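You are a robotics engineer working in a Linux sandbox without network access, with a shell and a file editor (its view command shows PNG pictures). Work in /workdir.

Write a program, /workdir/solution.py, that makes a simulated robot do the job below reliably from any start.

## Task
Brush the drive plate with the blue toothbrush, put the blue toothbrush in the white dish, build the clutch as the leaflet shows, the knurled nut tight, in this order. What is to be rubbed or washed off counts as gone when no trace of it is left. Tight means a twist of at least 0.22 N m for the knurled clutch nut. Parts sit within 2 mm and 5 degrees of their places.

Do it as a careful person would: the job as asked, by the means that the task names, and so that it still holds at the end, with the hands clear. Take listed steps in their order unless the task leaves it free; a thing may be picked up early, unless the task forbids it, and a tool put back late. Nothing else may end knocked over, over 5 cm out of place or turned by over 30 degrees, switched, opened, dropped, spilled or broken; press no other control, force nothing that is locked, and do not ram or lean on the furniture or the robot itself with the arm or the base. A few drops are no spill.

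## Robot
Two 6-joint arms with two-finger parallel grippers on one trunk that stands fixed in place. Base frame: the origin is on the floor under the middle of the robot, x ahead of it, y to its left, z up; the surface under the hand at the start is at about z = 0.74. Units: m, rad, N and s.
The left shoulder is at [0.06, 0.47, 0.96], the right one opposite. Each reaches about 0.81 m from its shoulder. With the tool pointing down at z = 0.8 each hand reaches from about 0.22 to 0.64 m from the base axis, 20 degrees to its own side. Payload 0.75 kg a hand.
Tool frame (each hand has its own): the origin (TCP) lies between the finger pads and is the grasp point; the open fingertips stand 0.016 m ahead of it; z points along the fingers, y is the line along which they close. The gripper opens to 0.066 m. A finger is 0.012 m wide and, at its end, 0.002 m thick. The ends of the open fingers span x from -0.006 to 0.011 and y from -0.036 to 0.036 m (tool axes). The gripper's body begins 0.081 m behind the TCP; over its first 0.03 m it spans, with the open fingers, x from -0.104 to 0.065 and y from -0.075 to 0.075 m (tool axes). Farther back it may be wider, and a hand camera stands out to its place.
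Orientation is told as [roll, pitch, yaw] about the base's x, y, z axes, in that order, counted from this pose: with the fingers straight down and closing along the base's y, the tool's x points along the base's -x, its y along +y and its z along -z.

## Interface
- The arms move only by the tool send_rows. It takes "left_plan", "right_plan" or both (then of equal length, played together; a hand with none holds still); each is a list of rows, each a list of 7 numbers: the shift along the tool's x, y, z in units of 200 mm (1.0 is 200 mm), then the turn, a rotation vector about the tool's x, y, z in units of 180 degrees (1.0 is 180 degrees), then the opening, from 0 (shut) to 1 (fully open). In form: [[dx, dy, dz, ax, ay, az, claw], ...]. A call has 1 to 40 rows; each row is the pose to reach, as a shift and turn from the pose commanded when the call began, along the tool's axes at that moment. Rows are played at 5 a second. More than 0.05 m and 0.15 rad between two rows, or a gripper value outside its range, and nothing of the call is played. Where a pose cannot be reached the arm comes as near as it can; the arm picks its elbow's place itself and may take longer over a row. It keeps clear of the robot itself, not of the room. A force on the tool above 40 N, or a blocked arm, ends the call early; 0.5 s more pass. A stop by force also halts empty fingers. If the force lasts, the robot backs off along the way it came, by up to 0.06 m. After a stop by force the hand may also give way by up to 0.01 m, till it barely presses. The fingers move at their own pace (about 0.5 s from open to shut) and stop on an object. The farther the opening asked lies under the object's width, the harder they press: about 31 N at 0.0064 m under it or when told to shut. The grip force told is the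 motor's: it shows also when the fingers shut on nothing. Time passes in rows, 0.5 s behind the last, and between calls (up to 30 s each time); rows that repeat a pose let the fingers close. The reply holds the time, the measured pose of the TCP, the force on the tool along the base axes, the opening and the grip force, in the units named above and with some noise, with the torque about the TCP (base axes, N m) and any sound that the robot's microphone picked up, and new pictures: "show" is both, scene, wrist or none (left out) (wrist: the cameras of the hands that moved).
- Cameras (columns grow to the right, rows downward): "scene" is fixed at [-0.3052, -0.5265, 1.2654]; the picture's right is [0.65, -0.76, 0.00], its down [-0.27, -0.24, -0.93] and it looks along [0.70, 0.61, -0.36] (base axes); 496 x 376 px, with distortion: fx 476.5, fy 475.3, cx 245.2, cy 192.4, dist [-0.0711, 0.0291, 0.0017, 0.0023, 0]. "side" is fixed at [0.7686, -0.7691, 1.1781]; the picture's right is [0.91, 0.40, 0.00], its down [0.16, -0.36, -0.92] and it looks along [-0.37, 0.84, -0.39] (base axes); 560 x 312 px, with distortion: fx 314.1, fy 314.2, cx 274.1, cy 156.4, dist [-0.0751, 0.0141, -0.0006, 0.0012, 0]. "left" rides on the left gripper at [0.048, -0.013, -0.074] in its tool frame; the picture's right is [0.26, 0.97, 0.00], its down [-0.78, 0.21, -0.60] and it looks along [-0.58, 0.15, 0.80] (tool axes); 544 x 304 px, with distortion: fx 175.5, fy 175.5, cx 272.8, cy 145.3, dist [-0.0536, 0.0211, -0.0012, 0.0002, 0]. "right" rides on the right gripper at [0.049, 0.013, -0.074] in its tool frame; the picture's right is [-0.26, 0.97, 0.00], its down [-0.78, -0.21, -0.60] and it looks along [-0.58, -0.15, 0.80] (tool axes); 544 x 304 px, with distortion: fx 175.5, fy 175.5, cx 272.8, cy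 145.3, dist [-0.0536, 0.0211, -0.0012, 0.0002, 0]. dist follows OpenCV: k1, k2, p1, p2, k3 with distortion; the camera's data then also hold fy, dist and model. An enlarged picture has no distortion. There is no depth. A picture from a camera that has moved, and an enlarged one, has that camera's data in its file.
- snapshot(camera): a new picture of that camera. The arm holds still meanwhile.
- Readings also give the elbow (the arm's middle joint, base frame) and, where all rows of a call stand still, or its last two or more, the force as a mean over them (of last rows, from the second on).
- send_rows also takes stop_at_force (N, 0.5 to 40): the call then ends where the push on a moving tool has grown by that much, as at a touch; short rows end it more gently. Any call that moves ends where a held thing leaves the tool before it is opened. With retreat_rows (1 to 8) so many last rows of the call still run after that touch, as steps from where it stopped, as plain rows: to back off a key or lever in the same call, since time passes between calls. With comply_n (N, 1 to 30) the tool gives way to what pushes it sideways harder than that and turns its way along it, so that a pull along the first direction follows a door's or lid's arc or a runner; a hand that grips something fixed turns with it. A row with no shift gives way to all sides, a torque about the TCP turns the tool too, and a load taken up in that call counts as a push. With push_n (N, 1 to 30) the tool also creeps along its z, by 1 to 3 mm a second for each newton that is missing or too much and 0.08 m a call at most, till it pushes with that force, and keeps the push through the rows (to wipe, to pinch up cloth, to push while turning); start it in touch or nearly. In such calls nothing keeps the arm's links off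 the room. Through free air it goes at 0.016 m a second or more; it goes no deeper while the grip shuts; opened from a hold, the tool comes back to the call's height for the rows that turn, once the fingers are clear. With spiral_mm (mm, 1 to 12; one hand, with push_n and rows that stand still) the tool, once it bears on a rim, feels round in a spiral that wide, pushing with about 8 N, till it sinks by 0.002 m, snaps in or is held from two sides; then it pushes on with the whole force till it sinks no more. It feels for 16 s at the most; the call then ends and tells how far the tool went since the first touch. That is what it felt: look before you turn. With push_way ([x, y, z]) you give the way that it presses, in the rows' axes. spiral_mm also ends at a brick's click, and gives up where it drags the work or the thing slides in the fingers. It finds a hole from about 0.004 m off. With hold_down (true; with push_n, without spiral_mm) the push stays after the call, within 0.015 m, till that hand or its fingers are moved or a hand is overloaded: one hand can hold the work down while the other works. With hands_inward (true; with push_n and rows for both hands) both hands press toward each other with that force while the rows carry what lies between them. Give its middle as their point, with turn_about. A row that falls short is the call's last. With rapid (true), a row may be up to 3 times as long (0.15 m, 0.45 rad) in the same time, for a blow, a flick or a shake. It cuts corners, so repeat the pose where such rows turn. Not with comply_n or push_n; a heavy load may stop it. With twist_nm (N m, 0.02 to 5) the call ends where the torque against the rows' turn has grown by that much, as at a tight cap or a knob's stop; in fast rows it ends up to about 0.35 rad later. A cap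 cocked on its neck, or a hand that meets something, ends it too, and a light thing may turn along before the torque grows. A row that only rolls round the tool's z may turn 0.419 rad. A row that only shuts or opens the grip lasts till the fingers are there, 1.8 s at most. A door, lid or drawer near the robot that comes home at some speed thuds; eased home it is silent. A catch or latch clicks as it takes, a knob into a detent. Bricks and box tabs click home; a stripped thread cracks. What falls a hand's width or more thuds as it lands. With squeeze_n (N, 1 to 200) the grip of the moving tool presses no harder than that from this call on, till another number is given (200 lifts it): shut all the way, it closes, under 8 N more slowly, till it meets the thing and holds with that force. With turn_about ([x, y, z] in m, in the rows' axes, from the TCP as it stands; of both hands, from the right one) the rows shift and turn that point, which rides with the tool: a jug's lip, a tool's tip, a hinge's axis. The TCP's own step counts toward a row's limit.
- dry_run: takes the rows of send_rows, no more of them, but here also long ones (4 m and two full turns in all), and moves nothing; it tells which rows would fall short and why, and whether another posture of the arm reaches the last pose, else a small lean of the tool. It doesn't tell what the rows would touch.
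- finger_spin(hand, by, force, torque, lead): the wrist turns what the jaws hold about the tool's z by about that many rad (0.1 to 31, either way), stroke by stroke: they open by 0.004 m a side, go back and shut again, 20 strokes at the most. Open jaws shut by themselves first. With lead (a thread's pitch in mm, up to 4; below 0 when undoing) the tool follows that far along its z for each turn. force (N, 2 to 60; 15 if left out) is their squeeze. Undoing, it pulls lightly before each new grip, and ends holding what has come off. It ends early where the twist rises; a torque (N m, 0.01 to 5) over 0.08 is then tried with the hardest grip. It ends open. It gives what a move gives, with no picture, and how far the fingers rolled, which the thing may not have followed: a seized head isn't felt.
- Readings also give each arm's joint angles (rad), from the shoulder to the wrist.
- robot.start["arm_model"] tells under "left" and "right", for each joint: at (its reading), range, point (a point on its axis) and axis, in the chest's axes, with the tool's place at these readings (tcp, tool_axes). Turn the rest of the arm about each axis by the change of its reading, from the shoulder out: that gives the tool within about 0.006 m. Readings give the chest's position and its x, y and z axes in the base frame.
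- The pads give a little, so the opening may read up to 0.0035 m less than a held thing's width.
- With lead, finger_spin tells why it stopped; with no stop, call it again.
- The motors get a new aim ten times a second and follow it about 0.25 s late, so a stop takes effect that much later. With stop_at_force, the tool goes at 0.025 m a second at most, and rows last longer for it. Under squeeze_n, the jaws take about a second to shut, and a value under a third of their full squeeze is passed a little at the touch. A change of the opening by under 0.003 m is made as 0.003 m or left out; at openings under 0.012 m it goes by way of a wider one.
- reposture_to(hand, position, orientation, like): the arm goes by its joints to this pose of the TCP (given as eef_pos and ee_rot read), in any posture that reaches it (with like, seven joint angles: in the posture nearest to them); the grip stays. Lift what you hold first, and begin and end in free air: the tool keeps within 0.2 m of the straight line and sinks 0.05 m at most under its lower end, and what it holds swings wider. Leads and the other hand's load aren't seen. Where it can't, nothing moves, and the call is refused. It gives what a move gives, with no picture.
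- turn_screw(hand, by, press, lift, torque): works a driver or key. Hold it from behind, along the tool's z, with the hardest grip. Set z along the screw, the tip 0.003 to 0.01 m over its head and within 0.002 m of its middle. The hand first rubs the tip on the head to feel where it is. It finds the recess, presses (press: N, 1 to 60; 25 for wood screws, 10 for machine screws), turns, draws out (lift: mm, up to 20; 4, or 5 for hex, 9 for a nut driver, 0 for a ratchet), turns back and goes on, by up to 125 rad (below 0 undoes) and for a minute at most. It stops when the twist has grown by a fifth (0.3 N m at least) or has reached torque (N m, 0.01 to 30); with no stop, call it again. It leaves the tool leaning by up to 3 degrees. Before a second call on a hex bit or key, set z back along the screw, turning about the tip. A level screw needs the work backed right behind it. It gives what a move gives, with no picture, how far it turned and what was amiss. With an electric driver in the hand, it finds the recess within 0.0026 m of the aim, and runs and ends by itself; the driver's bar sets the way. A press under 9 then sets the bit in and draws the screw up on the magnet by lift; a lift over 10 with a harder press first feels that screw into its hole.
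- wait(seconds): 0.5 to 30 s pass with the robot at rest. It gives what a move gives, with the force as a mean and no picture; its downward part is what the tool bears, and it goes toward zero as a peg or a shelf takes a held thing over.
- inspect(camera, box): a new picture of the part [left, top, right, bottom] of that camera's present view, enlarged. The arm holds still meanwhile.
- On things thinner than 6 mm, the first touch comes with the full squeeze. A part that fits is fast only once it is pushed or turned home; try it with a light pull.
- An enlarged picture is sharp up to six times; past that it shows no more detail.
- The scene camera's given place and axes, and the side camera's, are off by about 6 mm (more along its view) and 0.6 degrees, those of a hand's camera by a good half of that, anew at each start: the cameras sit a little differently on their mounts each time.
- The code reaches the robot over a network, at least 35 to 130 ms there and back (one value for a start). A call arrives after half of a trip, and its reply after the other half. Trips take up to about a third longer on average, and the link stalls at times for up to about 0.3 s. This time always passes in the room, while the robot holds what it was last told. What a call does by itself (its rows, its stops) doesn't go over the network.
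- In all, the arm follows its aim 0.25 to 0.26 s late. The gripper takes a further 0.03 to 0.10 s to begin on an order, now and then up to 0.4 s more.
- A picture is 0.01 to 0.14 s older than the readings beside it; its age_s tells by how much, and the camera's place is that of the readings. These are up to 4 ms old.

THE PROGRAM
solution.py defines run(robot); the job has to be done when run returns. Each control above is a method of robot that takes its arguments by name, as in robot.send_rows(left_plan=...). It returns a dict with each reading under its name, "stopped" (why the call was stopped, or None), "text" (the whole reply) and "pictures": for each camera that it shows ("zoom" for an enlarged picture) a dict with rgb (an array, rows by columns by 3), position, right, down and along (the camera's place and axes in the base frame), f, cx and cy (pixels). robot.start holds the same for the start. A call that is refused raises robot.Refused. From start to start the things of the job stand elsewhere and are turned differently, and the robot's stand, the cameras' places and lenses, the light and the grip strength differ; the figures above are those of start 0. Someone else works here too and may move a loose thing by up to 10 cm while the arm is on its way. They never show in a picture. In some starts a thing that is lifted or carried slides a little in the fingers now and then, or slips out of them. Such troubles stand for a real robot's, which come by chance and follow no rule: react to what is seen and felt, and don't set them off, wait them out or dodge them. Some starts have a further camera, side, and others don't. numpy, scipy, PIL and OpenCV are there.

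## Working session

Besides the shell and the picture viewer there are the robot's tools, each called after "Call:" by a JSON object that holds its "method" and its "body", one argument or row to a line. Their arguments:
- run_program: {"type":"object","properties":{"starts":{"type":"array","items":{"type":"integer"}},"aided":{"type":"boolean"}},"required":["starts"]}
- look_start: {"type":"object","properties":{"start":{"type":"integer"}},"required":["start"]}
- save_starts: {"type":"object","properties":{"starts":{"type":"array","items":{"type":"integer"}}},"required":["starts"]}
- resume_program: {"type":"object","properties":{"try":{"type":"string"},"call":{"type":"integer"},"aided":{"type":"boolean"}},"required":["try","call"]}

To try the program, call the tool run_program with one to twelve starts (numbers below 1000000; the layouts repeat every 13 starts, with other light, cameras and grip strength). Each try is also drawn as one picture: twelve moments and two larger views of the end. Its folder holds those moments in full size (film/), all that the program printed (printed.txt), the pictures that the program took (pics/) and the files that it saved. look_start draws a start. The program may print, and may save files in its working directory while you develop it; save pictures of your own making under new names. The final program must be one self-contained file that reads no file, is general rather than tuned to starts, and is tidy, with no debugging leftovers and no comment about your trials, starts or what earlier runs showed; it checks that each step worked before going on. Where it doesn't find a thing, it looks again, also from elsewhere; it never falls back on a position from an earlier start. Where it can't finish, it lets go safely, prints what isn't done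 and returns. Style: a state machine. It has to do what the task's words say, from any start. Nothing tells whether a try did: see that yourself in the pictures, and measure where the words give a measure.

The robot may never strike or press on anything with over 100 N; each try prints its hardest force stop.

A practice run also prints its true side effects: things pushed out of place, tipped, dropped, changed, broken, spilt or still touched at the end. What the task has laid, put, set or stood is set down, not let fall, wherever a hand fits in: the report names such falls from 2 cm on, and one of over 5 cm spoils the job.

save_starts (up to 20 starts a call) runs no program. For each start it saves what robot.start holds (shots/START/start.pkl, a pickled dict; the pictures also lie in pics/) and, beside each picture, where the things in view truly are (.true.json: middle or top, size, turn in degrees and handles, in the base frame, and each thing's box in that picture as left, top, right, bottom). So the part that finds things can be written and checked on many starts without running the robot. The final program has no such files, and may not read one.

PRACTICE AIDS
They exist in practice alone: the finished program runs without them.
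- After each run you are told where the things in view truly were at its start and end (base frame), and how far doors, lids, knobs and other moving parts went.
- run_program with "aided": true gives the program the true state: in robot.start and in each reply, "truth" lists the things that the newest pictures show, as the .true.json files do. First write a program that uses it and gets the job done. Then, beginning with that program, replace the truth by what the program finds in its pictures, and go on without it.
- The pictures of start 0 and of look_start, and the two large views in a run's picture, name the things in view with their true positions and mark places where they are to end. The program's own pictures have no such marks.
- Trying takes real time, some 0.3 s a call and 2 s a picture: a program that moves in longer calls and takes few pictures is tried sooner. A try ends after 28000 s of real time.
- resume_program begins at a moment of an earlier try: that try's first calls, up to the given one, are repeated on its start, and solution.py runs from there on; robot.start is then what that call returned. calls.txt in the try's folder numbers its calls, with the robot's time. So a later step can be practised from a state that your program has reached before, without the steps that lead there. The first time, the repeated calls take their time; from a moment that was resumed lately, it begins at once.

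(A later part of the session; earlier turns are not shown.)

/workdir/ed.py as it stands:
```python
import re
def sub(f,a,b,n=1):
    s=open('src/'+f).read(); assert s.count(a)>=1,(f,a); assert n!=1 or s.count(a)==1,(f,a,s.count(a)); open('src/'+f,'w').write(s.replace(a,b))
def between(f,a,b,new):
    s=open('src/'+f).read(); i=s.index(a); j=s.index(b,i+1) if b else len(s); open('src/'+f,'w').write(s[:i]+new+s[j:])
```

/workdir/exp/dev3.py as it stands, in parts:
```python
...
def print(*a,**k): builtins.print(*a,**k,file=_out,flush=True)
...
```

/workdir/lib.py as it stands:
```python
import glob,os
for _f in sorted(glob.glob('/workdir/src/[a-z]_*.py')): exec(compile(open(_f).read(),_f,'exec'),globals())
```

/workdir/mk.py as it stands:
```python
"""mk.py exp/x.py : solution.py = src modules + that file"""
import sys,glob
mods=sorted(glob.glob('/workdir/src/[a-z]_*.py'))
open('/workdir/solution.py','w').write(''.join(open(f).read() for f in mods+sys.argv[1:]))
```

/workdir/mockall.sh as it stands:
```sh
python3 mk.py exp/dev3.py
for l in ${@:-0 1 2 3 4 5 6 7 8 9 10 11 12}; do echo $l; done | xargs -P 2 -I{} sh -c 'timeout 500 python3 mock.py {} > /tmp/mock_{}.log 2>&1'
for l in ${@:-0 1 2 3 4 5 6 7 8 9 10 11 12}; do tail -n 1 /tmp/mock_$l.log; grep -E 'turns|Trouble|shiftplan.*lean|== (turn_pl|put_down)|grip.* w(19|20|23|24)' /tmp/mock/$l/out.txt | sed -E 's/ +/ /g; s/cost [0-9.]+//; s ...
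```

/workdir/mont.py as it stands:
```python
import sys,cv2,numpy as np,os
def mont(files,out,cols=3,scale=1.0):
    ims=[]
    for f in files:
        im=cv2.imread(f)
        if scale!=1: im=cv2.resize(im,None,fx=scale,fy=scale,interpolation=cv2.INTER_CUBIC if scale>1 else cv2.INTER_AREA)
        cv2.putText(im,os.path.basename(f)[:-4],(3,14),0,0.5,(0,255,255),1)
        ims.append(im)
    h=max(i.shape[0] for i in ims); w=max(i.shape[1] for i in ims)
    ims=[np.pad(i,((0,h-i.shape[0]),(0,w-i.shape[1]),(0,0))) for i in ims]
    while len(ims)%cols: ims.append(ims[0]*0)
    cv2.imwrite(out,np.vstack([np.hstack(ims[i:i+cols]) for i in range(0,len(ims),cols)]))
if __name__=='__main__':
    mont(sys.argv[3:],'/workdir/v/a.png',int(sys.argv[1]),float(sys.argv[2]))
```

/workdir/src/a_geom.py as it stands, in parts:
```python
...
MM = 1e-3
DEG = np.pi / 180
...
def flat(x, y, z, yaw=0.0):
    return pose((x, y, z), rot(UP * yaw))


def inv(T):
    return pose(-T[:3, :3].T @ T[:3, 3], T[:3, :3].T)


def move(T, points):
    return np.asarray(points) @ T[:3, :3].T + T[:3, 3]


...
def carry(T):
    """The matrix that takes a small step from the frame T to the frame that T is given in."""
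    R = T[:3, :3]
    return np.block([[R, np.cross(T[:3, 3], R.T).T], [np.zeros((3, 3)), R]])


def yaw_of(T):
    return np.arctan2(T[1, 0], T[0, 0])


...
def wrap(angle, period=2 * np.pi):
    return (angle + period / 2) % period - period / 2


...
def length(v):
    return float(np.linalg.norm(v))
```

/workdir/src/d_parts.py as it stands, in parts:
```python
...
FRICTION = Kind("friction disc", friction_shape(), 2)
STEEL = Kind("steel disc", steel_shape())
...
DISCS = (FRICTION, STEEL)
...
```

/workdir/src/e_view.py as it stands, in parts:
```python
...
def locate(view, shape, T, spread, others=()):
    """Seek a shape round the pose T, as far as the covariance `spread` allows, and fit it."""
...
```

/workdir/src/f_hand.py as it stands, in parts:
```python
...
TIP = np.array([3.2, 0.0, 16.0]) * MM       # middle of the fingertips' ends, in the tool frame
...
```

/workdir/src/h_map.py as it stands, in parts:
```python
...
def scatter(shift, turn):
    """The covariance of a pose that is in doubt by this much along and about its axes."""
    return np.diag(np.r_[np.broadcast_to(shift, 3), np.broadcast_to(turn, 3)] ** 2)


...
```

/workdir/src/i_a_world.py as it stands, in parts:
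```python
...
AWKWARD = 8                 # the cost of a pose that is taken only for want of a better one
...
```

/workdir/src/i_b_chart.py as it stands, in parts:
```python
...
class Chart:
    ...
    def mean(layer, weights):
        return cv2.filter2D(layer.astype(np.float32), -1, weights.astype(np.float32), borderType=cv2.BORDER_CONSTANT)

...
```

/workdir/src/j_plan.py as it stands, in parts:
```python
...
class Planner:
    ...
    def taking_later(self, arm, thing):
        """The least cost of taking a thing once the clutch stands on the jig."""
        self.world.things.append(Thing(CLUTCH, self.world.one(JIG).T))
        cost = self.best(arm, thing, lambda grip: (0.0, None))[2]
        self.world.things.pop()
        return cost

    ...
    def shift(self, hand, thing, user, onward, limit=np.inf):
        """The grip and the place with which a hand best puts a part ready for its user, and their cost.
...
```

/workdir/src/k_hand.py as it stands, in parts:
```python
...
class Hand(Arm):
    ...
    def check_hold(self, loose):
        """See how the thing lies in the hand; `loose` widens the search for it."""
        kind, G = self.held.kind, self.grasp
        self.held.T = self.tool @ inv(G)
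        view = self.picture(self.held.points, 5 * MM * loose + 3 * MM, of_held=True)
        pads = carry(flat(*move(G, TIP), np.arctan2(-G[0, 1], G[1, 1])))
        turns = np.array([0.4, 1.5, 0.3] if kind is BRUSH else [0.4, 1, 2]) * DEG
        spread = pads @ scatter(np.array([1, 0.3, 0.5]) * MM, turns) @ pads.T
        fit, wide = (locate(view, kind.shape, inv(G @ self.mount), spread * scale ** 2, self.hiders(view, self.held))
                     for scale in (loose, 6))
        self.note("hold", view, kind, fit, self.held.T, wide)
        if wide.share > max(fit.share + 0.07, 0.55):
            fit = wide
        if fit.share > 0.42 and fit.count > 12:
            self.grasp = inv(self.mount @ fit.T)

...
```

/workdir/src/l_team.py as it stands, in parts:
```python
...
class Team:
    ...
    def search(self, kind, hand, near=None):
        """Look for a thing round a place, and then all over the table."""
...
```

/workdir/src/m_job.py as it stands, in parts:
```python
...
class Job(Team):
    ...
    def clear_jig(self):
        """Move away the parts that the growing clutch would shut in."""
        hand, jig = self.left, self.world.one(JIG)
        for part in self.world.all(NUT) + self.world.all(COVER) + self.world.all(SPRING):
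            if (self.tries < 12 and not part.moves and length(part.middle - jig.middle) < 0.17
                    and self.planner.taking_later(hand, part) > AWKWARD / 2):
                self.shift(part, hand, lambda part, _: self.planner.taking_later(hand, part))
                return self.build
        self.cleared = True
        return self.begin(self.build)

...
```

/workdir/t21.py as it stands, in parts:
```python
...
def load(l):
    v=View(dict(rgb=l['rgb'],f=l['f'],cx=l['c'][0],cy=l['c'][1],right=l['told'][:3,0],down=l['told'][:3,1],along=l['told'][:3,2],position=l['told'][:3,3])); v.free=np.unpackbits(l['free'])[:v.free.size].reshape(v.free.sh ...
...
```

```bash
cd /workdir && sed -n '142,200p' runs/040_start81/out.txt | cut -c1-170; grep -n -A12 "take_part.*spring" runs/040_start81/out.txt | cut -c1-150 | head -60
```

```text
== take_part t=890 cpu 36 steel disc
  75 sight steel disc 0.99 281 [ 0.4  0.7 -0.6 -0.5 -0.8  1.1]  T(393,-14,5) d[ 4  0 -1] y-104/-44 t5
  cost 3.3  grip left t44 h  44 s0.517 w23 
  76 sight steel disc 0.89 240 [-0.2 -0.2  0.4 -0.   0.2  0. ]  T(393,-14,5) d[3 0 0] y-104/-44 t5
  take [ 0.3 -0.6  0.7] [-2.4  5.2  2.4] w33.8
  closed [ 0.  -1.5  0.7] [-2.1  4.8  3. ] w22.1
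  77 hold steel disc 0.78 154 [ 0.1  0.   0.2  0.2 -0.2  0. ] w22.1 wide 0.78 T(391,-15,37) d[4 0 0] y-104/-44 t5
== fit_part t=944 cpu 38 steel disc
  place t40 h  38 s0.544
  78 hold steel disc 0.78 151 [ 0.5  0.1  0.1 -0.  -0.1 -6. ] w22.1 wide 0.80 T(568,116,116) d[3 1 0] y-90/-35 t1
  79 hold steel disc 0.80 158 [-0.2 -0.2  0.3  0.1 -0.  -0.4] w22.1 wide 0.82 T(571,119,67) d[3 1 0] y-84/-30 t5
  80 sight jig 0.80 79 [-0.7 -0.7  0.3 -0.1  0.   0.2]  
  disc [-0.69  0.68 -0.12] yaw -0.2 dip 4.6 [-4.   3.8  3.6]
  disc [-1.28 -1.05 -0.48] yaw -0.6 dip 4.6 [-3.2  4.4  3.3]
  disc [ 0.91 -0.75 -0.23] yaw -0.2 dip 4.6 [ 0.5 -1.   2.3]
  disc [-0.75  0.22 -0.61] yaw -0.3 dip 4.6 [-4.6  6.1  3.8]
  disc [ 0.86 -0.35 -0.76] yaw -0.1 dip 4.6 [-1.6  1.6  2.3]
  disc [-0.12 -0.05 -0.03] yaw 0.2 dip 4.6 [ 1.  -1.7  1.6]
== check_seat t=988 cpu 39 
  81 sight steel disc 0.81 167 [ 0.6 -0.2  4.3  0.2 -0.3  2.1]  T(570,119,56) d[2 1 0] y-83/-27 t0
  82 sight steel disc 0.82 244 [ 0.9 -0.2  4.  -0.1 -0.1 -0.6]  T(570,119,56) d[ 3  1 -1] y-83/-30 t0
  83 sight steel disc 0.85 240 [ 0.6  0.1  3.7 -0.  -0.2  1.9]  T(570,119,56) d[ 2  2 -1] y-83/-28 t0
Trouble: the steel disc does not sit in its place.
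== recover t=998 cpu 40 
== take_part t=1000 cpu 40 steel disc
  84 sight steel disc 0.95 278 [ 0.2 -0.3  0.8 -0.2  0.2  4.7]  T(570,119,56) d[2 1 0] y-83/-23 t0
  cost 23.8== shift t=1004 cpu 41 
  shiftplan left steel disc c inf False cpu 0
  shiftplan right steel disc c inf False cpu 0
  grip left t45 h  44 s0.550 w23 flush
  85 sight steel disc 0.81 210 [-0.2 -0.   0.   0.3 -0.3 -0.4]  T(570,119,56) d[2 1 0] y-83/-23 t0
  take [ 0.1 -1.1  0.7] [-2.8  1.4  2.3] w34.0
   TEXT stopped in row 3 (left hand): the held thing left the tool; the commanded pose is now the measured one
  closed [ 0.4 -0.6 -0.4] [-0.9  1.4 -0.3] w0.0
Trouble: the fingers missed the steel disc.
== recover t=1028 cpu 41 
== take_part t=1030 cpu 41 steel disc
  86 sight steel disc 0.94 268 [  2.1 -16.   -1.7   6.8  -1.   33.4]  T(565,104,55) d[ 3  1 -1] y-50/10 t7
  cost 22.7== shift t=1035 cpu 42 
  shiftplan left steel disc c inf False cpu 0
  shiftplan right steel disc c inf False cpu 0
  grip left t40 h  19 s0.523 w23 flush
  87 sight steel disc 0.84 218 [-0.   0.2  0.4  0.2 -0.2 -0.1]  T(565,104,55) d[3 1 0] y-50/10 t7
  take [-0.7  0.4 -0.9] [0.1 0.5 1.2] w34.0
  closed [ 2.3  3.1 -0.2] [ 0.5 -0.1  4.1] w22.1
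  88 hold steel disc 0.82 150 [ 1.2 -0.6 -0.3 -0.1  0.3  0.2] w22.1 wide 0.81 T(563,105,85) d[ 3  1 -1] y-50/10 t7
== fit_part t=1056 cpu 43 steel disc
  place t40 h  38 s0.543
  89 hold steel disc 0.83 169 [ 0.  -0.3  0.5 -0.1 -0.1  0.2] w22.1 wide 0.83 T(569,121,63) d[2 1 0] y-29/31 t4
  90 sight jig 0.80 78 [-0.  -0.   0.1  0.2  0.1 -0.1]  
  disc [-0.05 -0.03 -0.54] yaw -0.6 dip 3.9 [-3.5  4.2  3.6]
== check_seat t=1085 cpu 43 
  91 sight steel disc 0.91 90 [ 0.2 -0.  -0.8 -0.2 -0.3  0. ]  T(570,120,51) d[ 2  1 -1] y-30/31 t0
== take_part t=1085 cpu 43 friction disc
  92 sight friction disc 0.94 253 [-1.1 -0.3  0.  -0.4 -0.1 10.7]  T(654,312,16) d[2 2 0] y-79/11 t0
  93 sight disc rest 0.66 64 [ 1.5  0.3 -0.1  0.   0.   1. ]  
  cost 0.6  grip left t18 h  22 s0.541 w24 
  94 sight friction disc 0.96 153 [-0.2 -0.2 -0.2  0.3 -0.2  0.5]  T(654,312,16) d[2 2 0] y-79/11 t0
  take [ 0.3 -0.1 -0.9] [-0.8 -0.2  1.3] w35.0
245:== take_part t=1304 cpu 53 spring
246-  112 sight spring 0.99 92 [-3.6  2.6 -0.2 -0.   0.   0.1]  T(707,148,11) d[2 2 0] y50/0 t0
247-  cost 15.6== shift t=1309 cpu 53 
248-  shiftplan left spring c inf False cpu 0
249-  shiftplan right spring c inf False cpu 0
250-  grip left t45 h  -4 s0.580 w10 
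251-  113 sight spring 0.91 86 [ 0.   0.2  0.2 -0.   0.   0. ]  T(707,148,11) d[2 2 0] y50/0 t0
252-  take [-0.3  0.6 -1.4] [-8.8  4.6  2.3] w26.0
253-  closed [ 0.5  0.2 -0.5] [-7.3  3.8  2.5] w10.4
254-  114 hold spring 0.85 53 [ 0.5 -0.3  0.9  0.5  0.4 -0.4] w10.4 wide 0.84 T(707,149,43) d[2 2 0] y49/-1 t1
255-== fit_part t=1328 cpu 53 spring
256-  place t46 h -43 s0.549
257-  115 hold spring 0.84 53 [ 0.4  0.2  0.2 -0.1 -0.   0. ] w10.4 wide 0.87 T(608,127,88) d[3 1 0] y4/-45 t1
--
267:== take_part t=1360 cpu 54 spring
268-  120 sight spring 0.98 80 [-0.2 -0.1 -0.4  0.   0.  -0. ]  T(648,401,11) d[1 1 0] y-102/0 t0
269-  cost 0.2  grip left t18 h  -8 s0.532 w10 
270-  121 sight spring 0.94 84 [ 0.1 -0.   0.   0.  -0.  -0. ]  T(648,401,11) d[1 1 0] y-102/0 t0
271-  take [ 0.4 -0.8  0. ] [1.3 0.  1.9] w26.9
272-  closed [ 0.8 -0.6 -1.1] [1.3 0.3 3.9] w10.3
273-  122 hold spring 0.95 55 [ 0.3 -0.8  0.1 -0.2 -0.4 -0.1] w10.3 wide 0.95 T(647,403,43) d[1 1 0] y-102/0 t1
274-== fit_part t=1387 cpu 55 spring
275-  place t18 h   2 s0.531
276-  123 hold spring 0.95 55 [ 0.4 -0.5  0.4 -0.3  0.  -0.1] w10.3 wide 0.95 T(558,157,90) d[3 0 0] y-117/-15 t1
277-  124 hold spring 0.92 53 [ 0.  -0.4  0.2 -0.1  0.1 -0.1] w10.3 wide 0.92 T(555,157,74) d[ 2  1 -1] y-117/-15 t0
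278-  125 sight drive plate 0.85 127 [-0.1  0.  -0.3  0.   0.1 -0.2]  T(570,120,69) d[2 1 0] y-90/-90 t0
279-  peck [ 0.5  0.2 -3.5] [0. 0. 0.] [0. 0. 0.] [ 0.7 -1.6  0.7] w10.3
--
284:== take_part t=1418 cpu 55 spring
285-  128 sight spring 0.98 80 [ 0.8 -0.3 -0.4  0.  -0.  -0. ]  T(546,233,11) d[2 1 0] y-17/0 t0
286-  cost 0.2  grip left t10 h  -4 s0.509 w10 
287-  129 sight spring 0.95 82 [ 0.1 -0.2  0.1  0.  -0.  -0. ]  T(546,233,11) d[2 1 0] y-17/0 t0
288-  take [-0.7  0.  -0.2] [-2.1  0.4  2.2] w25.9
289-  closed [-0.7 -0.5 -0.5] [-2.   0.1  4.9] w10.3
290-  130 hold spring 0.93 51 [ 0.3  0.2 -0.1 -0.3 -0.1  0. ] w10.3 wide 0.93 T(546,235,46) d[3 1 0] y-17/0 t0
291-== fit_part t=1440 cpu 56 spring
292-  place t10 h   5 s0.555
293-  131 hold spring 0.98 52 [ 0.5 -0.3 -0.  -0.2  0.2 -0.1] w10.3 wide 0.98 T(536,133,89) d[ 3  1 -1] y-17/0 t0
294-  132 hold spring 0.87 47 [ 0.4 -0.   0.5 -0.2  0.   0. ] w10.3 wide 0.89 T(535,130,74) d[2 1 0] y-17/0 t0
295-  133 sight drive plate 0.65 68 [-0.1  0.  -0.1 -0.  -0.  -0. ]  T(570,120,69) d[3 1 0] y-90/-90 t0
296-  peck [ 0.9  1.4 -0.7] [0. 0. 0.] [0. 0. 0.] [-2.6  1.9  6.9] w10.3
--
302:== take_part t=1469 cpu 56 spring
303-  136 sight spring 0.99 80 [ 0.1 -0.5 -0.3  0.  -0.  -0. ]  T(600,462,11) d[0 2 0] y157/0 t0
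304-  cost 0.4  grip left t18 h -29 s0.487 w10 
305-  137 sight spring 0.94 83 [ 0.1 -0.2 -0.2 -0.   0.  -0. ]  T(600,462,11) d[0 1 0] y157/0 t0
306-  take [ 1.2 -1.1  1. ] [ 0.4 -0.4  2.1] w26.0
307-  take [ 0.6 -0.2  0.3] [0.1 0.2 1.5] w26.0
308-  closed [ 0.9  0.  -0.1] [1.7 0.4 6. ] w10.2
309-  138 hold spring 0.91 52 [ 0.7 -0.2  0.1 -0.4 -0.3 -0.3] w10.2 wide 0.93 T(599,463,45) d[0 1 0] y158/0 t0
310-== fit_part t=1490 cpu 57 spring
311-  place t18 h  -7 s0.551
312-  139 hold spring 0.95 54 [ 0.4 -0.2  0.5  0.   0.1 -0.1] w10.2 wide 0.97 T(543,103,91) d[3 0 0] y144/-15 t1
313-  140 hold spring 0.97 56 [ 0.4 -0.2  0.4 -0.2  0.   0. ] w10.2 wide 0.97 T(539,99,73) d[3 1 0] y144/-15 t0
314-  141 sight drive plate 0.72 112 [ 0.3  0.1 -0.1 -0.1 -0.   0. ]  T(571,120,69) d[2 1 0] y-90/-90 t0
--
320:== take_part t=1517 cpu 58 spring
321-  144 sight spring 0.90 73 [ 0.3  0.6 -0.5  0.  -0.   0. ]  T(546,371,11) d[2 1 0] y95/0 t0
322-  cost 0.9  grip left t18 h -49 s0.459 w10 
323-  145 sight spring 0.99 88 [-0.1 -0.5 -0.   0.  -0.  -0.1]  T(546,371,11) d[2 0 0] y95/0 t0
```

```bash
cd /workdir && python3 mont.py 2 1.3 runs/040_start81/d077* runs/040_start81/d078* runs/040_start81/d079* runs/040_start81/d084*; cat src/c_shape.py | sed -n 1,117p; grep -n "def locate" -B2 -A45 src/e_view.py
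```

```text
# ----------------------------------------------------------------------------- shapes

class Shape:
    """The edges and the solid bulk of a part. It is built in mm and used in m."""

    def __init__(self, period=0.0):
        self.period = period            # turn after which it looks the same; 0 if round
        self.twins = []                 # turns after which it looks nearly the same
        self.rows = np.zeros((0, 11))   # point, tangent, side it is seen from, weight, plain side
        self.walls = []                 # radius, bottom, top: outlines that follow the eye
        self.solids = []                # bore, radius, bottom, top
        self.blocks = []                # lowest and highest corner

    def add(self, points, tangents, side=(0, 0, 0), weight=1.0, plain=0):
        points = np.asarray(points, float) * MM
        columns = [np.broadcast_to(c, points.shape) for c in (points, tangents, side)]
        columns.append(np.tile([weight, plain], (len(points), 1)))
        self.rows = np.r_[self.rows, np.hstack(columns)]

    def ring(self, radius, z, count, side=0, centre=(0, 0, 0), gaps=None, weight=1.0, plain=0):
        """A circle. side: +1 if seen only from outside, -1 if only from across its middle.
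        gaps: (number, first angle, width) of the stretches left out.
        plain: +1 if the picture is plain just outside of it, -1 if just inside."""
        angle = (np.arange(count) + 0.5) * 2 * np.pi / count
        if gaps:
            angle = angle[np.abs(wrap(angle - gaps[1], 2 * np.pi / gaps[0])) * radius > gaps[2] / 2]
        self.add(polar(radius, angle, z) + centre, polar(1, angle + np.pi / 2),
                 side * polar(1, angle), weight, plain)

    def line(self, start, end, count, side=(0, 0, 0), turns=(0.0,), weight=1.0, plain=0):
        start, end = np.array(start, float), np.array(end, float)
        points = start + np.outer((np.arange(count) + 0.5) / count, end - start)
        for turn in turns:
            R = rot(UP * turn)
            self.add(points @ R.T, R @ unit(end - start), R @ np.array(side, float), weight, plain)

    def body(self, bore, radius, bottom, top, wall=0):
        self.solids.append(np.array([bore, radius, bottom, top]) * MM)
        if wall:
            self.walls.append((radius * MM, bottom * MM, top * MM, wall))

    def block(self, low, high):
        self.blocks.append(np.array([low, high]) * MM)

    def distance(self, points):
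        """How far each point is from the bulk; below 0 inside."""
        radius, z = np.hypot(points[:, 0], points[:, 1]), points[:, 2]
        beyond = [np.c_[radius - outer, bore - radius if bore else -z, np.maximum(z - top, bottom - z)]
                  for bore, outer, bottom, top in self.solids]
        beyond = np.array(beyond + [np.maximum(low - points, points - high) for low, high in self.blocks])
        return np.min(np.linalg.norm(beyond.clip(0), axis=2) + beyond.max(2).clip(None, 0), 0)

    def hull(self):
        """Points on the rims and edges of the bulk, and on its axis."""
        rims = [np.vstack([polar(radius, spokes(16), z), UP * z])
                for _, radius, *levels in self.solids for z in levels]
        for low, high in self.blocks:
            ticks = [np.linspace(a, b, 2 + int((b - a) / 0.015)) for a, b in zip(low, high)]
            rims.append(np.stack(np.meshgrid(*ticks), -1).reshape(-1, 3))
        return np.vstack(rims)

    def edges(self, eye):
        """The edges' points, tangents, weights (0 where hidden from the eye) and plain sides."""
        rows = [self.rows]
        for radius, bottom, top, count in self.walls:
            across = np.arccos(min(1.0, radius / max(length(eye[:2]), 1e-6)))
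            steep = across < 0.3
            for sign in (-1, 1):
                z = bottom + (top - bottom) * (np.arange(count) + 0.5) / count
                wall = np.zeros((count, 11))
                wall[:, :3] = polar(radius, np.arctan2(eye[1], eye[0]) + sign * across, z)
                wall[:, 5], wall[:, 9] = 1.0, 0.0 if steep else 1.0
                rows.append(wall)
        rows = np.vstack(rows)
        points = rows[:, :3]
        shown = (np.sum((eye - points) * rows[:, 6:9], 1) >= 0) & ~self.hides(points, eye)
        return points, rows[:, 3:6], rows[:, 9] * shown, rows[:, 10]

    def hides(self, points, eye, grown=-0.25 * MM):
        """Whether the bulk stands between each point and the eye."""
        ray = eye - points
        ray[:, 2] = np.where(np.abs(ray[:, 2]) < 1e-9, 1e-9, ray[:, 2])
        nearest = -np.sum(points[:, :2] * ray[:, :2], 1) / (np.sum(ray[:, :2] ** 2, 1) + 1e-12)
        hidden = np.zeros(len(points), bool)

        def radius_at(t):
            return np.linalg.norm(points[:, :2] + t[:, None] * ray[:, :2], axis=1)

        for bore, radius, bottom, top in self.solids:
            a = (bottom - grown - points[:, 2]) / ray[:, 2]
            b = (top + grown - points[:, 2]) / ray[:, 2]
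            enter, leave = np.maximum(np.minimum(a, b), 0), np.minimum(np.maximum(a, b), 1)
            hidden |= ((enter < leave) & (radius_at(np.clip(nearest, enter, leave)) < radius + grown)
                       & (np.maximum(radius_at(enter), radius_at(leave)) > bore - grown))
        return hidden


class Rod(Shape):
    """A flat rod along x. Its edges are given as seen from above, and move round it with the eye."""

    def __init__(self, places, thicknesses):
        super().__init__(2 * np.pi)
        self.profile = np.array([places, thicknesses]) * MM

    def edges(self, eye):
        points, tangents, weight, plain = super().edges(eye)
        x, y, z = points.T
        half = np.c_[np.abs(y), np.minimum(np.abs(y), np.interp(x, *self.profile) / 2)]
        across = unit(np.c_[np.zeros(len(x)), eye[2] - z, np.full(len(x), -eye[1])])
        across *= (np.linalg.norm(half * across[:, 1:], 1.6, 1) / half[:, 0])[:, None]
        return points * [1, 0, 1] + across * y[:, None], tangents * [1, 0, 1] + across * tangents[:, 1:2], weight, plain


def spokes(count, first=0.0):
    return first + np.arange(count) * 2 * np.pi / count

148-
149-
150:def locate(view, shape, T, spread, others=()):
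151-    """Seek a shape round the pose T, as far as the covariance `spread` allows, and fit it."""
152-    doubt = np.sqrt(np.diag(spread))
153-    reach = min(110, 3 + 3 * doubt[:2].max() * view.f / T[2, 3])
154-    span = min(3 * doubt[5], shape.period / 2)
155-    scales = (0.94, 0.97, 1, 1.03, 1.06) if doubt[2] > 3 * MM else (1,)
156-
157-    def turned(P, span, step):
158-        turns = np.linspace(-span, span, 1 + 2 * int(np.ceil(span / step - 0.5))) if span > step / 2 else [0.0]
159-        return [P @ flat(0, 0, 0, turn) for turn in turns]
160-
161-    def unturned(P):
162-        return P @ flat(0, 0, 0, -yaw_of(inv(T) @ P))
163-
164-    def best(poses, reach):
165-        return max((view.match(shape, P, reach, others, 1.2) for P in poses), key=lambda found: found[0])[1]
166-
167-    def fitted(P):
168-        anchor = T @ flat(0, 0, 0, yaw_of(inv(T) @ P) if span > 10 * DEG else 0)
169-        return refine(shape, P, [(view, np.eye(4), others)], spread, 6, anchor)
170-
171-    found = best([P for scale in scales
172-                  for P in turned(pose(T[:3, 3] * scale, T[:3, :3]), span, max(span / 4, 4 * DEG))], reach)
173-    if span <= 10 * DEG:
174-        return fitted(found)
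175-    fit = fitted(best(turned(unturned(found), span, 2.5 * DEG), 5))
176-    again = fitted(best(turned(fit.T, min(2 * span, shape.period / 2, 30 * DEG), 1.5 * DEG), 1))
177-    fit = max(fit, again, key=lambda fit: fit.share)
178-    twins = [fitted(fit.T @ flat(0, 0, 0, turn)) for turn in shape.twins if abs(wrap(turn)) < span]
179-    return max([fit] + twins, key=lambda fit: fit.share)
```

View /workdir/v/a.png

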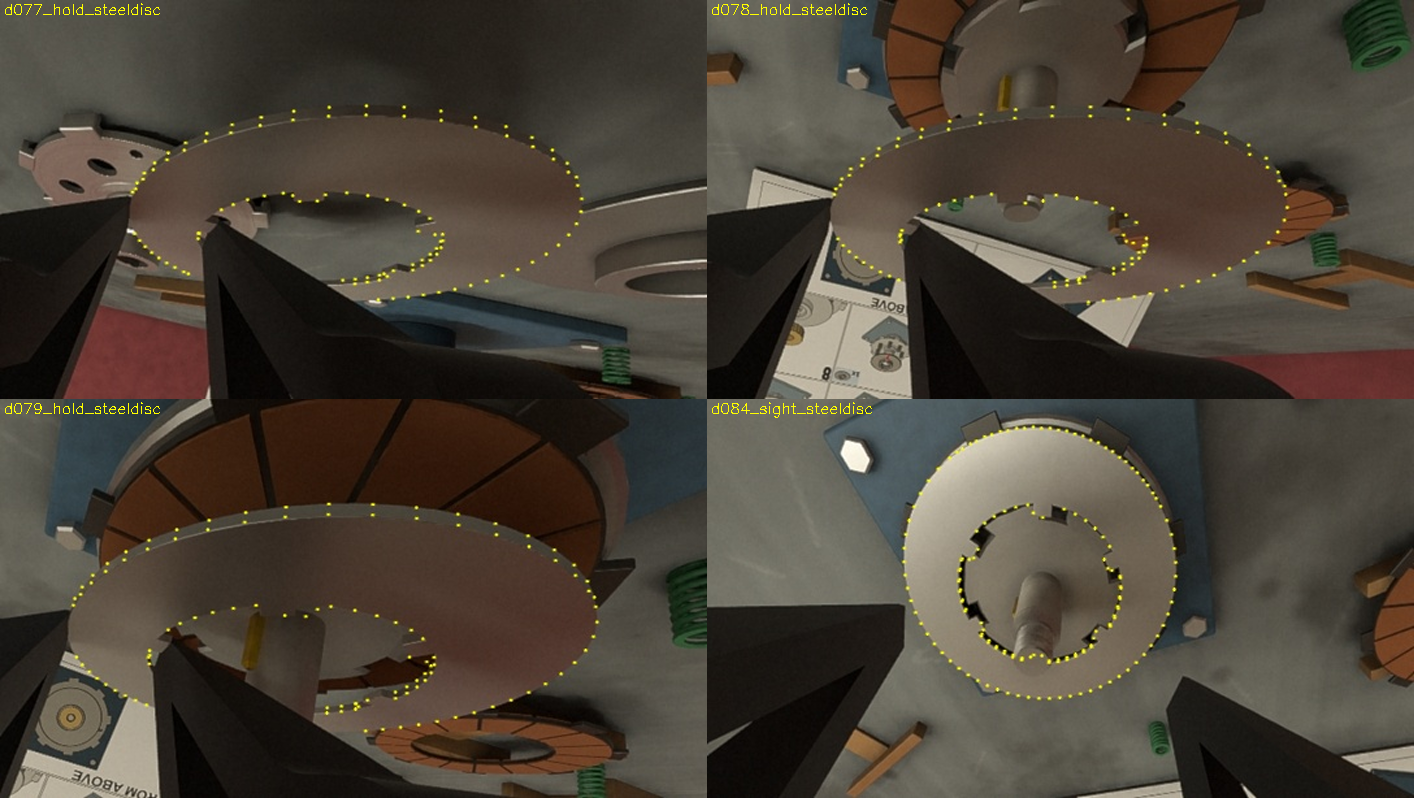

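```bash
cd /workdir && cat t21.py | head -30; grep -hE 'hold (steel|friction)' runs/03[1-6]_*/out.txt runs/040_*/out.txt | python3 -c "
import sys,re,numpy as np
for l in sys.stdin:
    m=re.search(r'hold (\w+) disc ([\d.]+) (\d+) \[(.*?)\].*wide ([\d.]+).* y(-?\d+)/(-?\d+)',l)
    if not m: continue
    d=np.array(m[4].split(),float); P=60 if m[1]=='steel' else 45
    e=(int(m[7])-int(m[6])+P/2)%P-P/2
    if abs(d[5])>1.8 or abs(e)>2.5: print(m[1],m[2],m[5],m[3],d,'err',e)
"; grep -hE 'hold (steel|friction)' runs/03[1-6]_*/out.txt runs/040_*/out.txt | wc -l
```

```text
# multi-posture recognition of dropped discs on logged pictures
from lib import *
import pickle,sys,time
np.set_printoptions(precision=1,suppress=True,linewidth=190)
def load(l):
    v=View(dict(rgb=l['rgb'],f=l['f'],cx=l['c'][0],cy=l['c'][1],right=l['told'][:3,0],down=l['told'][:3,1],along=l['told'][:3,2],position=l['told'][:3,3])); v.free=np.unpackbits(l['free'])[:v.free.size].reshape(v.free.shape); return v
if __name__=='__main__':
  for run,idx,jig in (('032_start64',(79,80,108,110),(.521,.224)),('032_start53',(71,),(.618,.068)),('031_start43',(73,75,127),None)):
    D=pickle.load(open(f'runs/{run}/log.pkl','rb'))['log']
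    for i in idx:
        l=D[i]; kind=STEEL if 'steel' in l['tag'] else FRICTION; v=load(l); prior=l.get('prior',D[i-1].get('prior')); back=inv(l['cam'])
        hid=[(JIG.shape,back@flat(*jig,TABLE))] if jig else []
        th=Thing(kind,prior,None); out=[]; t=time.time()
        for lean in np.r_[[[0,0,0]],polar(.2,spokes(6)),polar(.4,spokes(10))]:
            th.T=pose(prior[:3,3],rot(lean)@flat(0,0,0,yaw_of(prior))[:3,:3]); f=locate(v,kind.shape,back@th.T,th.spread(12*MM,3*DEG)+scatter(.5*MM,.3*DEG),hid); out.append((f.share,l['cam']@f.T))
        s,T=max(out,key=lambda o:o[0]); th.T=T; f=locate(v,kind.shape,back@T,th.spread(4*MM,np.pi)+scatter(.5*MM,.3*DEG),hid); T=l['cam']@f.T
        print(run,i,' '.join('%.0f'%(o[0]*100) for o in out),'-> %.2f'%f.share,(T[:3,3]-UP*TABLE)*1e3,'%.0f'%(tilt_of(T)/DEG),'%.1fs'%(time.time()-t))
friction 0.93 0.73 136 [ 1.6 -0.1 -0.1 -0.2 -0.3  2.2] err 0.0
steel 0.57 0.48 98 [ 1.6  0.1  4.   1.1 -1.5 -3.5] err -3.0
steel 0.93 0.93 152 [-1.5  2.   0.2 -0.4 -0.1  3.8] err 1.0
steel 0.93 0.93 138 [-0.7 -0.8 -0.  -0.8 -0.4 -2.6] err -1.0
steel 0.54 0.55 102 [ -0.5   0.6   1.6  -0.6  -0.7 -27.5] err -27.0
friction 0.82 0.96 102 [-1.3  1.7 -0.9  1.7 -0.5 -3.5] err -1.0
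friction 0.96 0.96 162 [ 3.3  0.6 -0.2  0.1 -0.1 -2.1] err 0.0
friction 0.52 0.51 71 [-1.1 -0.9  0.9 -1.1  1.6  6.6] err 4.0
friction 0.57 0.59 78 [-0.   0.3  0.3 -0.2  0.3 -0.3] err 4.0
steel 0.78 0.80 151 [ 0.5  0.1  0.1 -0.  -0.1 -6. ] err -5.0
steel 0.80 0.82 158 [-0.2 -0.2  0.3  0.1 -0.  -0.4] err -6.0
278
```

```bash
cd /workdir && cat > t40.py <<'EOF'
from lib import *
from t21 import load
import pickle,glob
np.set_printoptions(precision=1,suppress=True,linewidth=190)
LO=dict(take=2.5,fit_part=2,line_up=1,set_down=1.5,recover=3)
rows=[]
for d in sorted(glob.glob('runs/03[1-6]_*')+glob.glob('runs/04*_*')):
    try: D=pickle.load(open(d+'/log.pkl','rb'))['log']
    except Exception: continue
    for i,l in enumerate(D):
        if not(l['tag'].startswith('hold') and 'disc' in l['tag']) or l.get('by') not in LO: continue
        kind=STEEL if 'steel' in l['tag'] else FRICTION; v=load(l); tool=l['cam']@inv(l['M']); G=inv(l['prior'])@tool
        t=l['truth']; t=t if isinstance(t,list) else t['things']; t=[x for x in t if x['name']==kind.name]
        if not t: continue
        t=min(t,key=lambda x:length(np.array(x['centre'])-l['prior'][:3,3]))
        pads=carry(flat(*move(G,TIP),np.arctan2(-G[0,1],G[1,1]))); out=[]
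        for yw in (2,1.3,0.8):
            spread=pads@scatter(np.array([1,.3,.5])*MM,np.array([.4,1,yw])*DEG)@pads.T
            f,w=(locate(v,kind.shape,inv(G@l['M']),spread*s**2) for s in (LO[l['by']],6))
            if w.share>max(f.share+.07,.55): f=w
            T=l['cam']@f.T; out+=[wrap(yaw_of(T)-t['yaw']*DEG,kind.shape.period)/DEG,f.share*100]
        e0=wrap(yaw_of(l['prior'])-t['yaw']*DEG,kind.shape.period)/DEG
        rows.append([e0]+out)
        if max(abs(np.array(out[::2])))>2.2: print(d[5:],i,kind.name[:5],l['by'],'prior %.1f'%e0,np.array(out))
r=np.array(rows); print(len(r),np.sqrt(np.mean(np.minimum(r[:,[0,1,3,5]]**2,25),0))*10,r[:,[2,4,6]].mean(0))
EOF
time python3 t40.py
```

```text
032_start53 82 steel take prior 0.6 [ 2.8 52.4 -2.3 57.7  0.2 55.5]
034_start73 102 frict set_down prior 4.4 [ 4.9 53.8  4.9 56.9  4.8 56. ]
040_start81 78 steel fit_part prior 0.6 [-5.4 78.5 -0.2 80.  -0.2 81. ]
040_start81 79 steel line_up prior -5.5 [-5.8 79.7 -5.8 79.2 -5.7 79.7]
278 [8.7 8.1 7.4 7.2] [89.8 89.7 89.7]
real	2m43.087s
user	2m41.310s
sys	0m1.549s
```

```bash
cd /workdir && cat > e1.py <<'EOF'
from ed import *
sub('k_hand.py','''else [0.4, 1, 2]) * DEG''','''else [0.4, 1, 1 if kind in DISCS else 2]) * DEG''')
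sub('m_job.py','''            if (self.tries < 12 and not part.moves and length(part.middle - jig.middle) < 0.17
                    and self.planner.taking_later(hand, part) > AWKWARD / 2):
                self.shift(part, hand, lambda part, _: self.planner.taking_later(hand, part))
                return self.build
''','''            if self.tries < 12 and not part.moves and length(part.middle - jig.middle) < 0.17:
                cost = min(self.planner.taking_later(hand, part), 4 * AWKWARD)
                if cost > AWKWARD / 2 and self.shift(
                        part, hand, lambda part, _: self.planner.taking_later(hand, part), 3 * cost):
                    return self.build
''')
EOF
python3 e1.py; ./mockall.sh 2>&1 | cut -c1-420 | grep -v '^$'; python3 mk.py exp/dev3.py
```

```text
0 time 1310 calls 560 pics 155 The job is done.
  left t10 h 10 .543 w24 ;  left t40 h 29 .567 w23 ;  left t10 h -18 .436 w24 ; turns tilt 0 range 270;
0.3 3.5 0.5 0.7 1.1 0.7 0.3 0.1 0.0 0.6 0.9 0.1 0.0 
1 time 1573 calls 686 pics 170 The job is done.
 right spring c 2.9 ('(410,60) lean 0', 't35 h 34 .541') cpu 0; right spring c 2.9 ('(410,60) lean 0', 't35 h 34 .541') cpu 1;  left t40 h 16 .563 w24 ; right steel disc c 10.4 ('(404,-19) lean 4', 't36 h 50 .466') cpu 2; right t40 h 16 .578 w23 ;  left t43 h 43 .525 w23 ;  left t35 h -43 .491 w24 ; left drive plate c 6.4 ('(510,410) lean 0', 't40 h-113 .518') cpu 2; right drive plate c 3.1 ('(410,-39) lean 0', 't10 
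3.1 3.1 3.4 inf 2.7 1.4 1.2 2.0 2.6 4.7 6.9 7.5 2.6 2.7 
2 time 1349 calls 574 pics 159 The job is done.
 left spring c 1.4 ('(350,200) lean 0', 't18 h -77 .387') cpu 1;  left t10 h -19 .481 w24 ;  left t40 h 41 .564 w23 ;  left t10 h 8 .465 w24 ; turns tilt 0 range 270;
0.3 3.2 0.3 0.1 0.0 0.0 0.2 0.2 0.4 0.8 1.1 0.6 0.0 
3 time 1508 calls 630 pics 170 The job is done.
 left spring c 7.2 ('(370,210) lean 0', 't45 h 130 .513') cpu 0;  left t25 h -3 .537 w24 ; right steel disc c 8.0 ('(378,-10) lean 4', 't48 h -54 .464') cpu 1; right t45 h -8 .568 w23 ;  left t43 h 59 .543 w23 ;  left t18 h 22 .540 w24 ; left drive plate c 2.8 ('(390,-20) lean 0', 't30 h -49 .531') cpu 1; right drive plate c 0.9 ('(390,-49) lean 0', 't10 h -37 .508') cpu 1; turns tilt 35 range 140;
0.6 2.8 0.6 inf 0.6 0.2 0.2 0.4 0.8 1.5 1.7 2.7 1.0 1.3 
4 time 1282 calls 556 pics 155 The job is done.
  left t10 h -20 .458 w24 ; left t45 h 41 .571 w23 ;  left t 0 h 3 .451 w24 ; turns tilt 0 range 270;
0.3 4.2 0.5 0.4 2.7 1.0 1.3 0.1 0.0 0.6 0.8 0.1 0.2 
5 time 1389 calls 583 pics 161 The job is done.
== turn_plate t=520 cpu 3 ; left drive plate c 3.5 ('(380,30) lean 0', 't 0 h -81 .545') cpu 1; left drive plate c 3.5 ('(380,30) lean 0', 't 0 h -81 .545') cpu 0;  left t10 h 17 .497 w24 ; left t40 h 10 .560 w23 ;  left t10 h -3 .474 w24 ; turns tilt 0 range 270;
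0.3 6.1 0.3 0.0 0.1 0.0 0.1 0.2 0.3 0.6 1.1 0.1 2.6 
6 time 1276 calls 557 pics 155 The job is done.
  left t10 h 9 .452 w24 ; left t50 h 36 .573 w23 ;  left t10 h -23 .452 w24 ; turns tilt 0 range 270;
0.3 5.1 0.4 0.3 1.2 0.1 0.0 0.0 0.1 0.8 0.9 0.2 0.7 
7 time 1375 calls 580 pics 161 The job is done.
  left t10 h 24 .548 w24 ; right steel disc c 4.8 ('(449,-25) lean 4', 't14 h -15 .533') cpu 4; right steel disc c 4.8 ('(449,-25) lean 4', 't14 h -15 .533') cpu 3; right t18 h -27 .544 w23 ;  left t32 h 25 .546 w23 ;  left t10 h 20 .473 w24 ; turns tilt 0 range 270;
0.3 3.0 0.3 1.6 0.9 0.6 0.0 0.2 0.7 0.9 1.2 0.6 3.5 
8 time 1363 calls 577 pics 161 The job is done.
  left t10 h 24 .536 w24 ; right steel disc c 6.0 ('(318,-38) lean 4', 't31 h 91 .551') cpu 3; right steel disc c 6.0 ('(318,-38) lean 4', 't31 h 91 .551') cpu 2; right t35 h -45 .559 w23 ;  left t14 h -1 .523 w20 ;  left t10 h 2 .443 w24 ; turns tilt 0 range 270;
0.3 3.6 0.4 1.4 1.0 0.0 0.1 0.6 0.7 1.2 1.2 0.5 0.2 
9 time 1436 calls 600 pics 166 The job is done.
  left t10 h 9 .550 w24 ; right steel disc c 5.1 ('(326,-6) lean 4', 't31 h 62 .523') cpu 4; right steel disc c 5.1 ('(326,-6) lean 4', 't31 h 62 .523') cpu 3; right t35 h -40 .534 w23 ;  left t43 h 63 .525 w23 ;  left t10 h 24 .537 w24 ; left drive plate c 1.5 ('(290,40) lean 0', 't25 h-118 .533') cpu 2; right drive plate c 0.5 ('(300,0) lean 0', 't 0 h 27 .530') cpu 1; turns tilt 0 range 270;
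0.3 3.1 0.3 inf 0.4 1.8 0.0 0.1 0.5 0.5 0.9 1.2 0.5 0.9 
10 time 1244 calls 548 pics 155 The job is done.
  left t10 h 33 .473 w24 ; left t50 h 22 .574 w23 ;  left t 0 h 23 .415 w24 ; turns tilt 0 range 270;
0.3 5.9 0.6 0.3 0.1 0.0 0.0 0.0 0.6 1.3 1.4 0.0 0.7 
11 time 1389 calls 584 pics 161 The job is done.
  left t10 h 8 .501 w24 ; right steel disc c 5.3 ('(331,-31) lean 4', 't34 h 78 .528') cpu 2; right t35 h -35 .556 w23 ;  left t37 h -46 .514 w23 ;  left t10 h -26 .486 w24 ; turns tilt 0 range 270;
0.3 26.0 3.1 0.3 0.1 0.0 0.0 0.0 0.1 0.4 0.4 1.1 0.4 0.2 
12 time 1341 calls 575 pics 159 The job is done.
 left knurled nut c 1.4 ('(460,590) lean 0', 't18 h -77 .408') cpu 1;  left t10 h 4 .496 w24 ; left t45 h 58 .568 w23 ;  left t10 h 14 .492 w24 ; turns tilt 0 range 270;
0.3 4.0 0.3 0.5 0.0 0.0 0.1 0.2 0.3 0.7 0.9 0.2 0.0 
```

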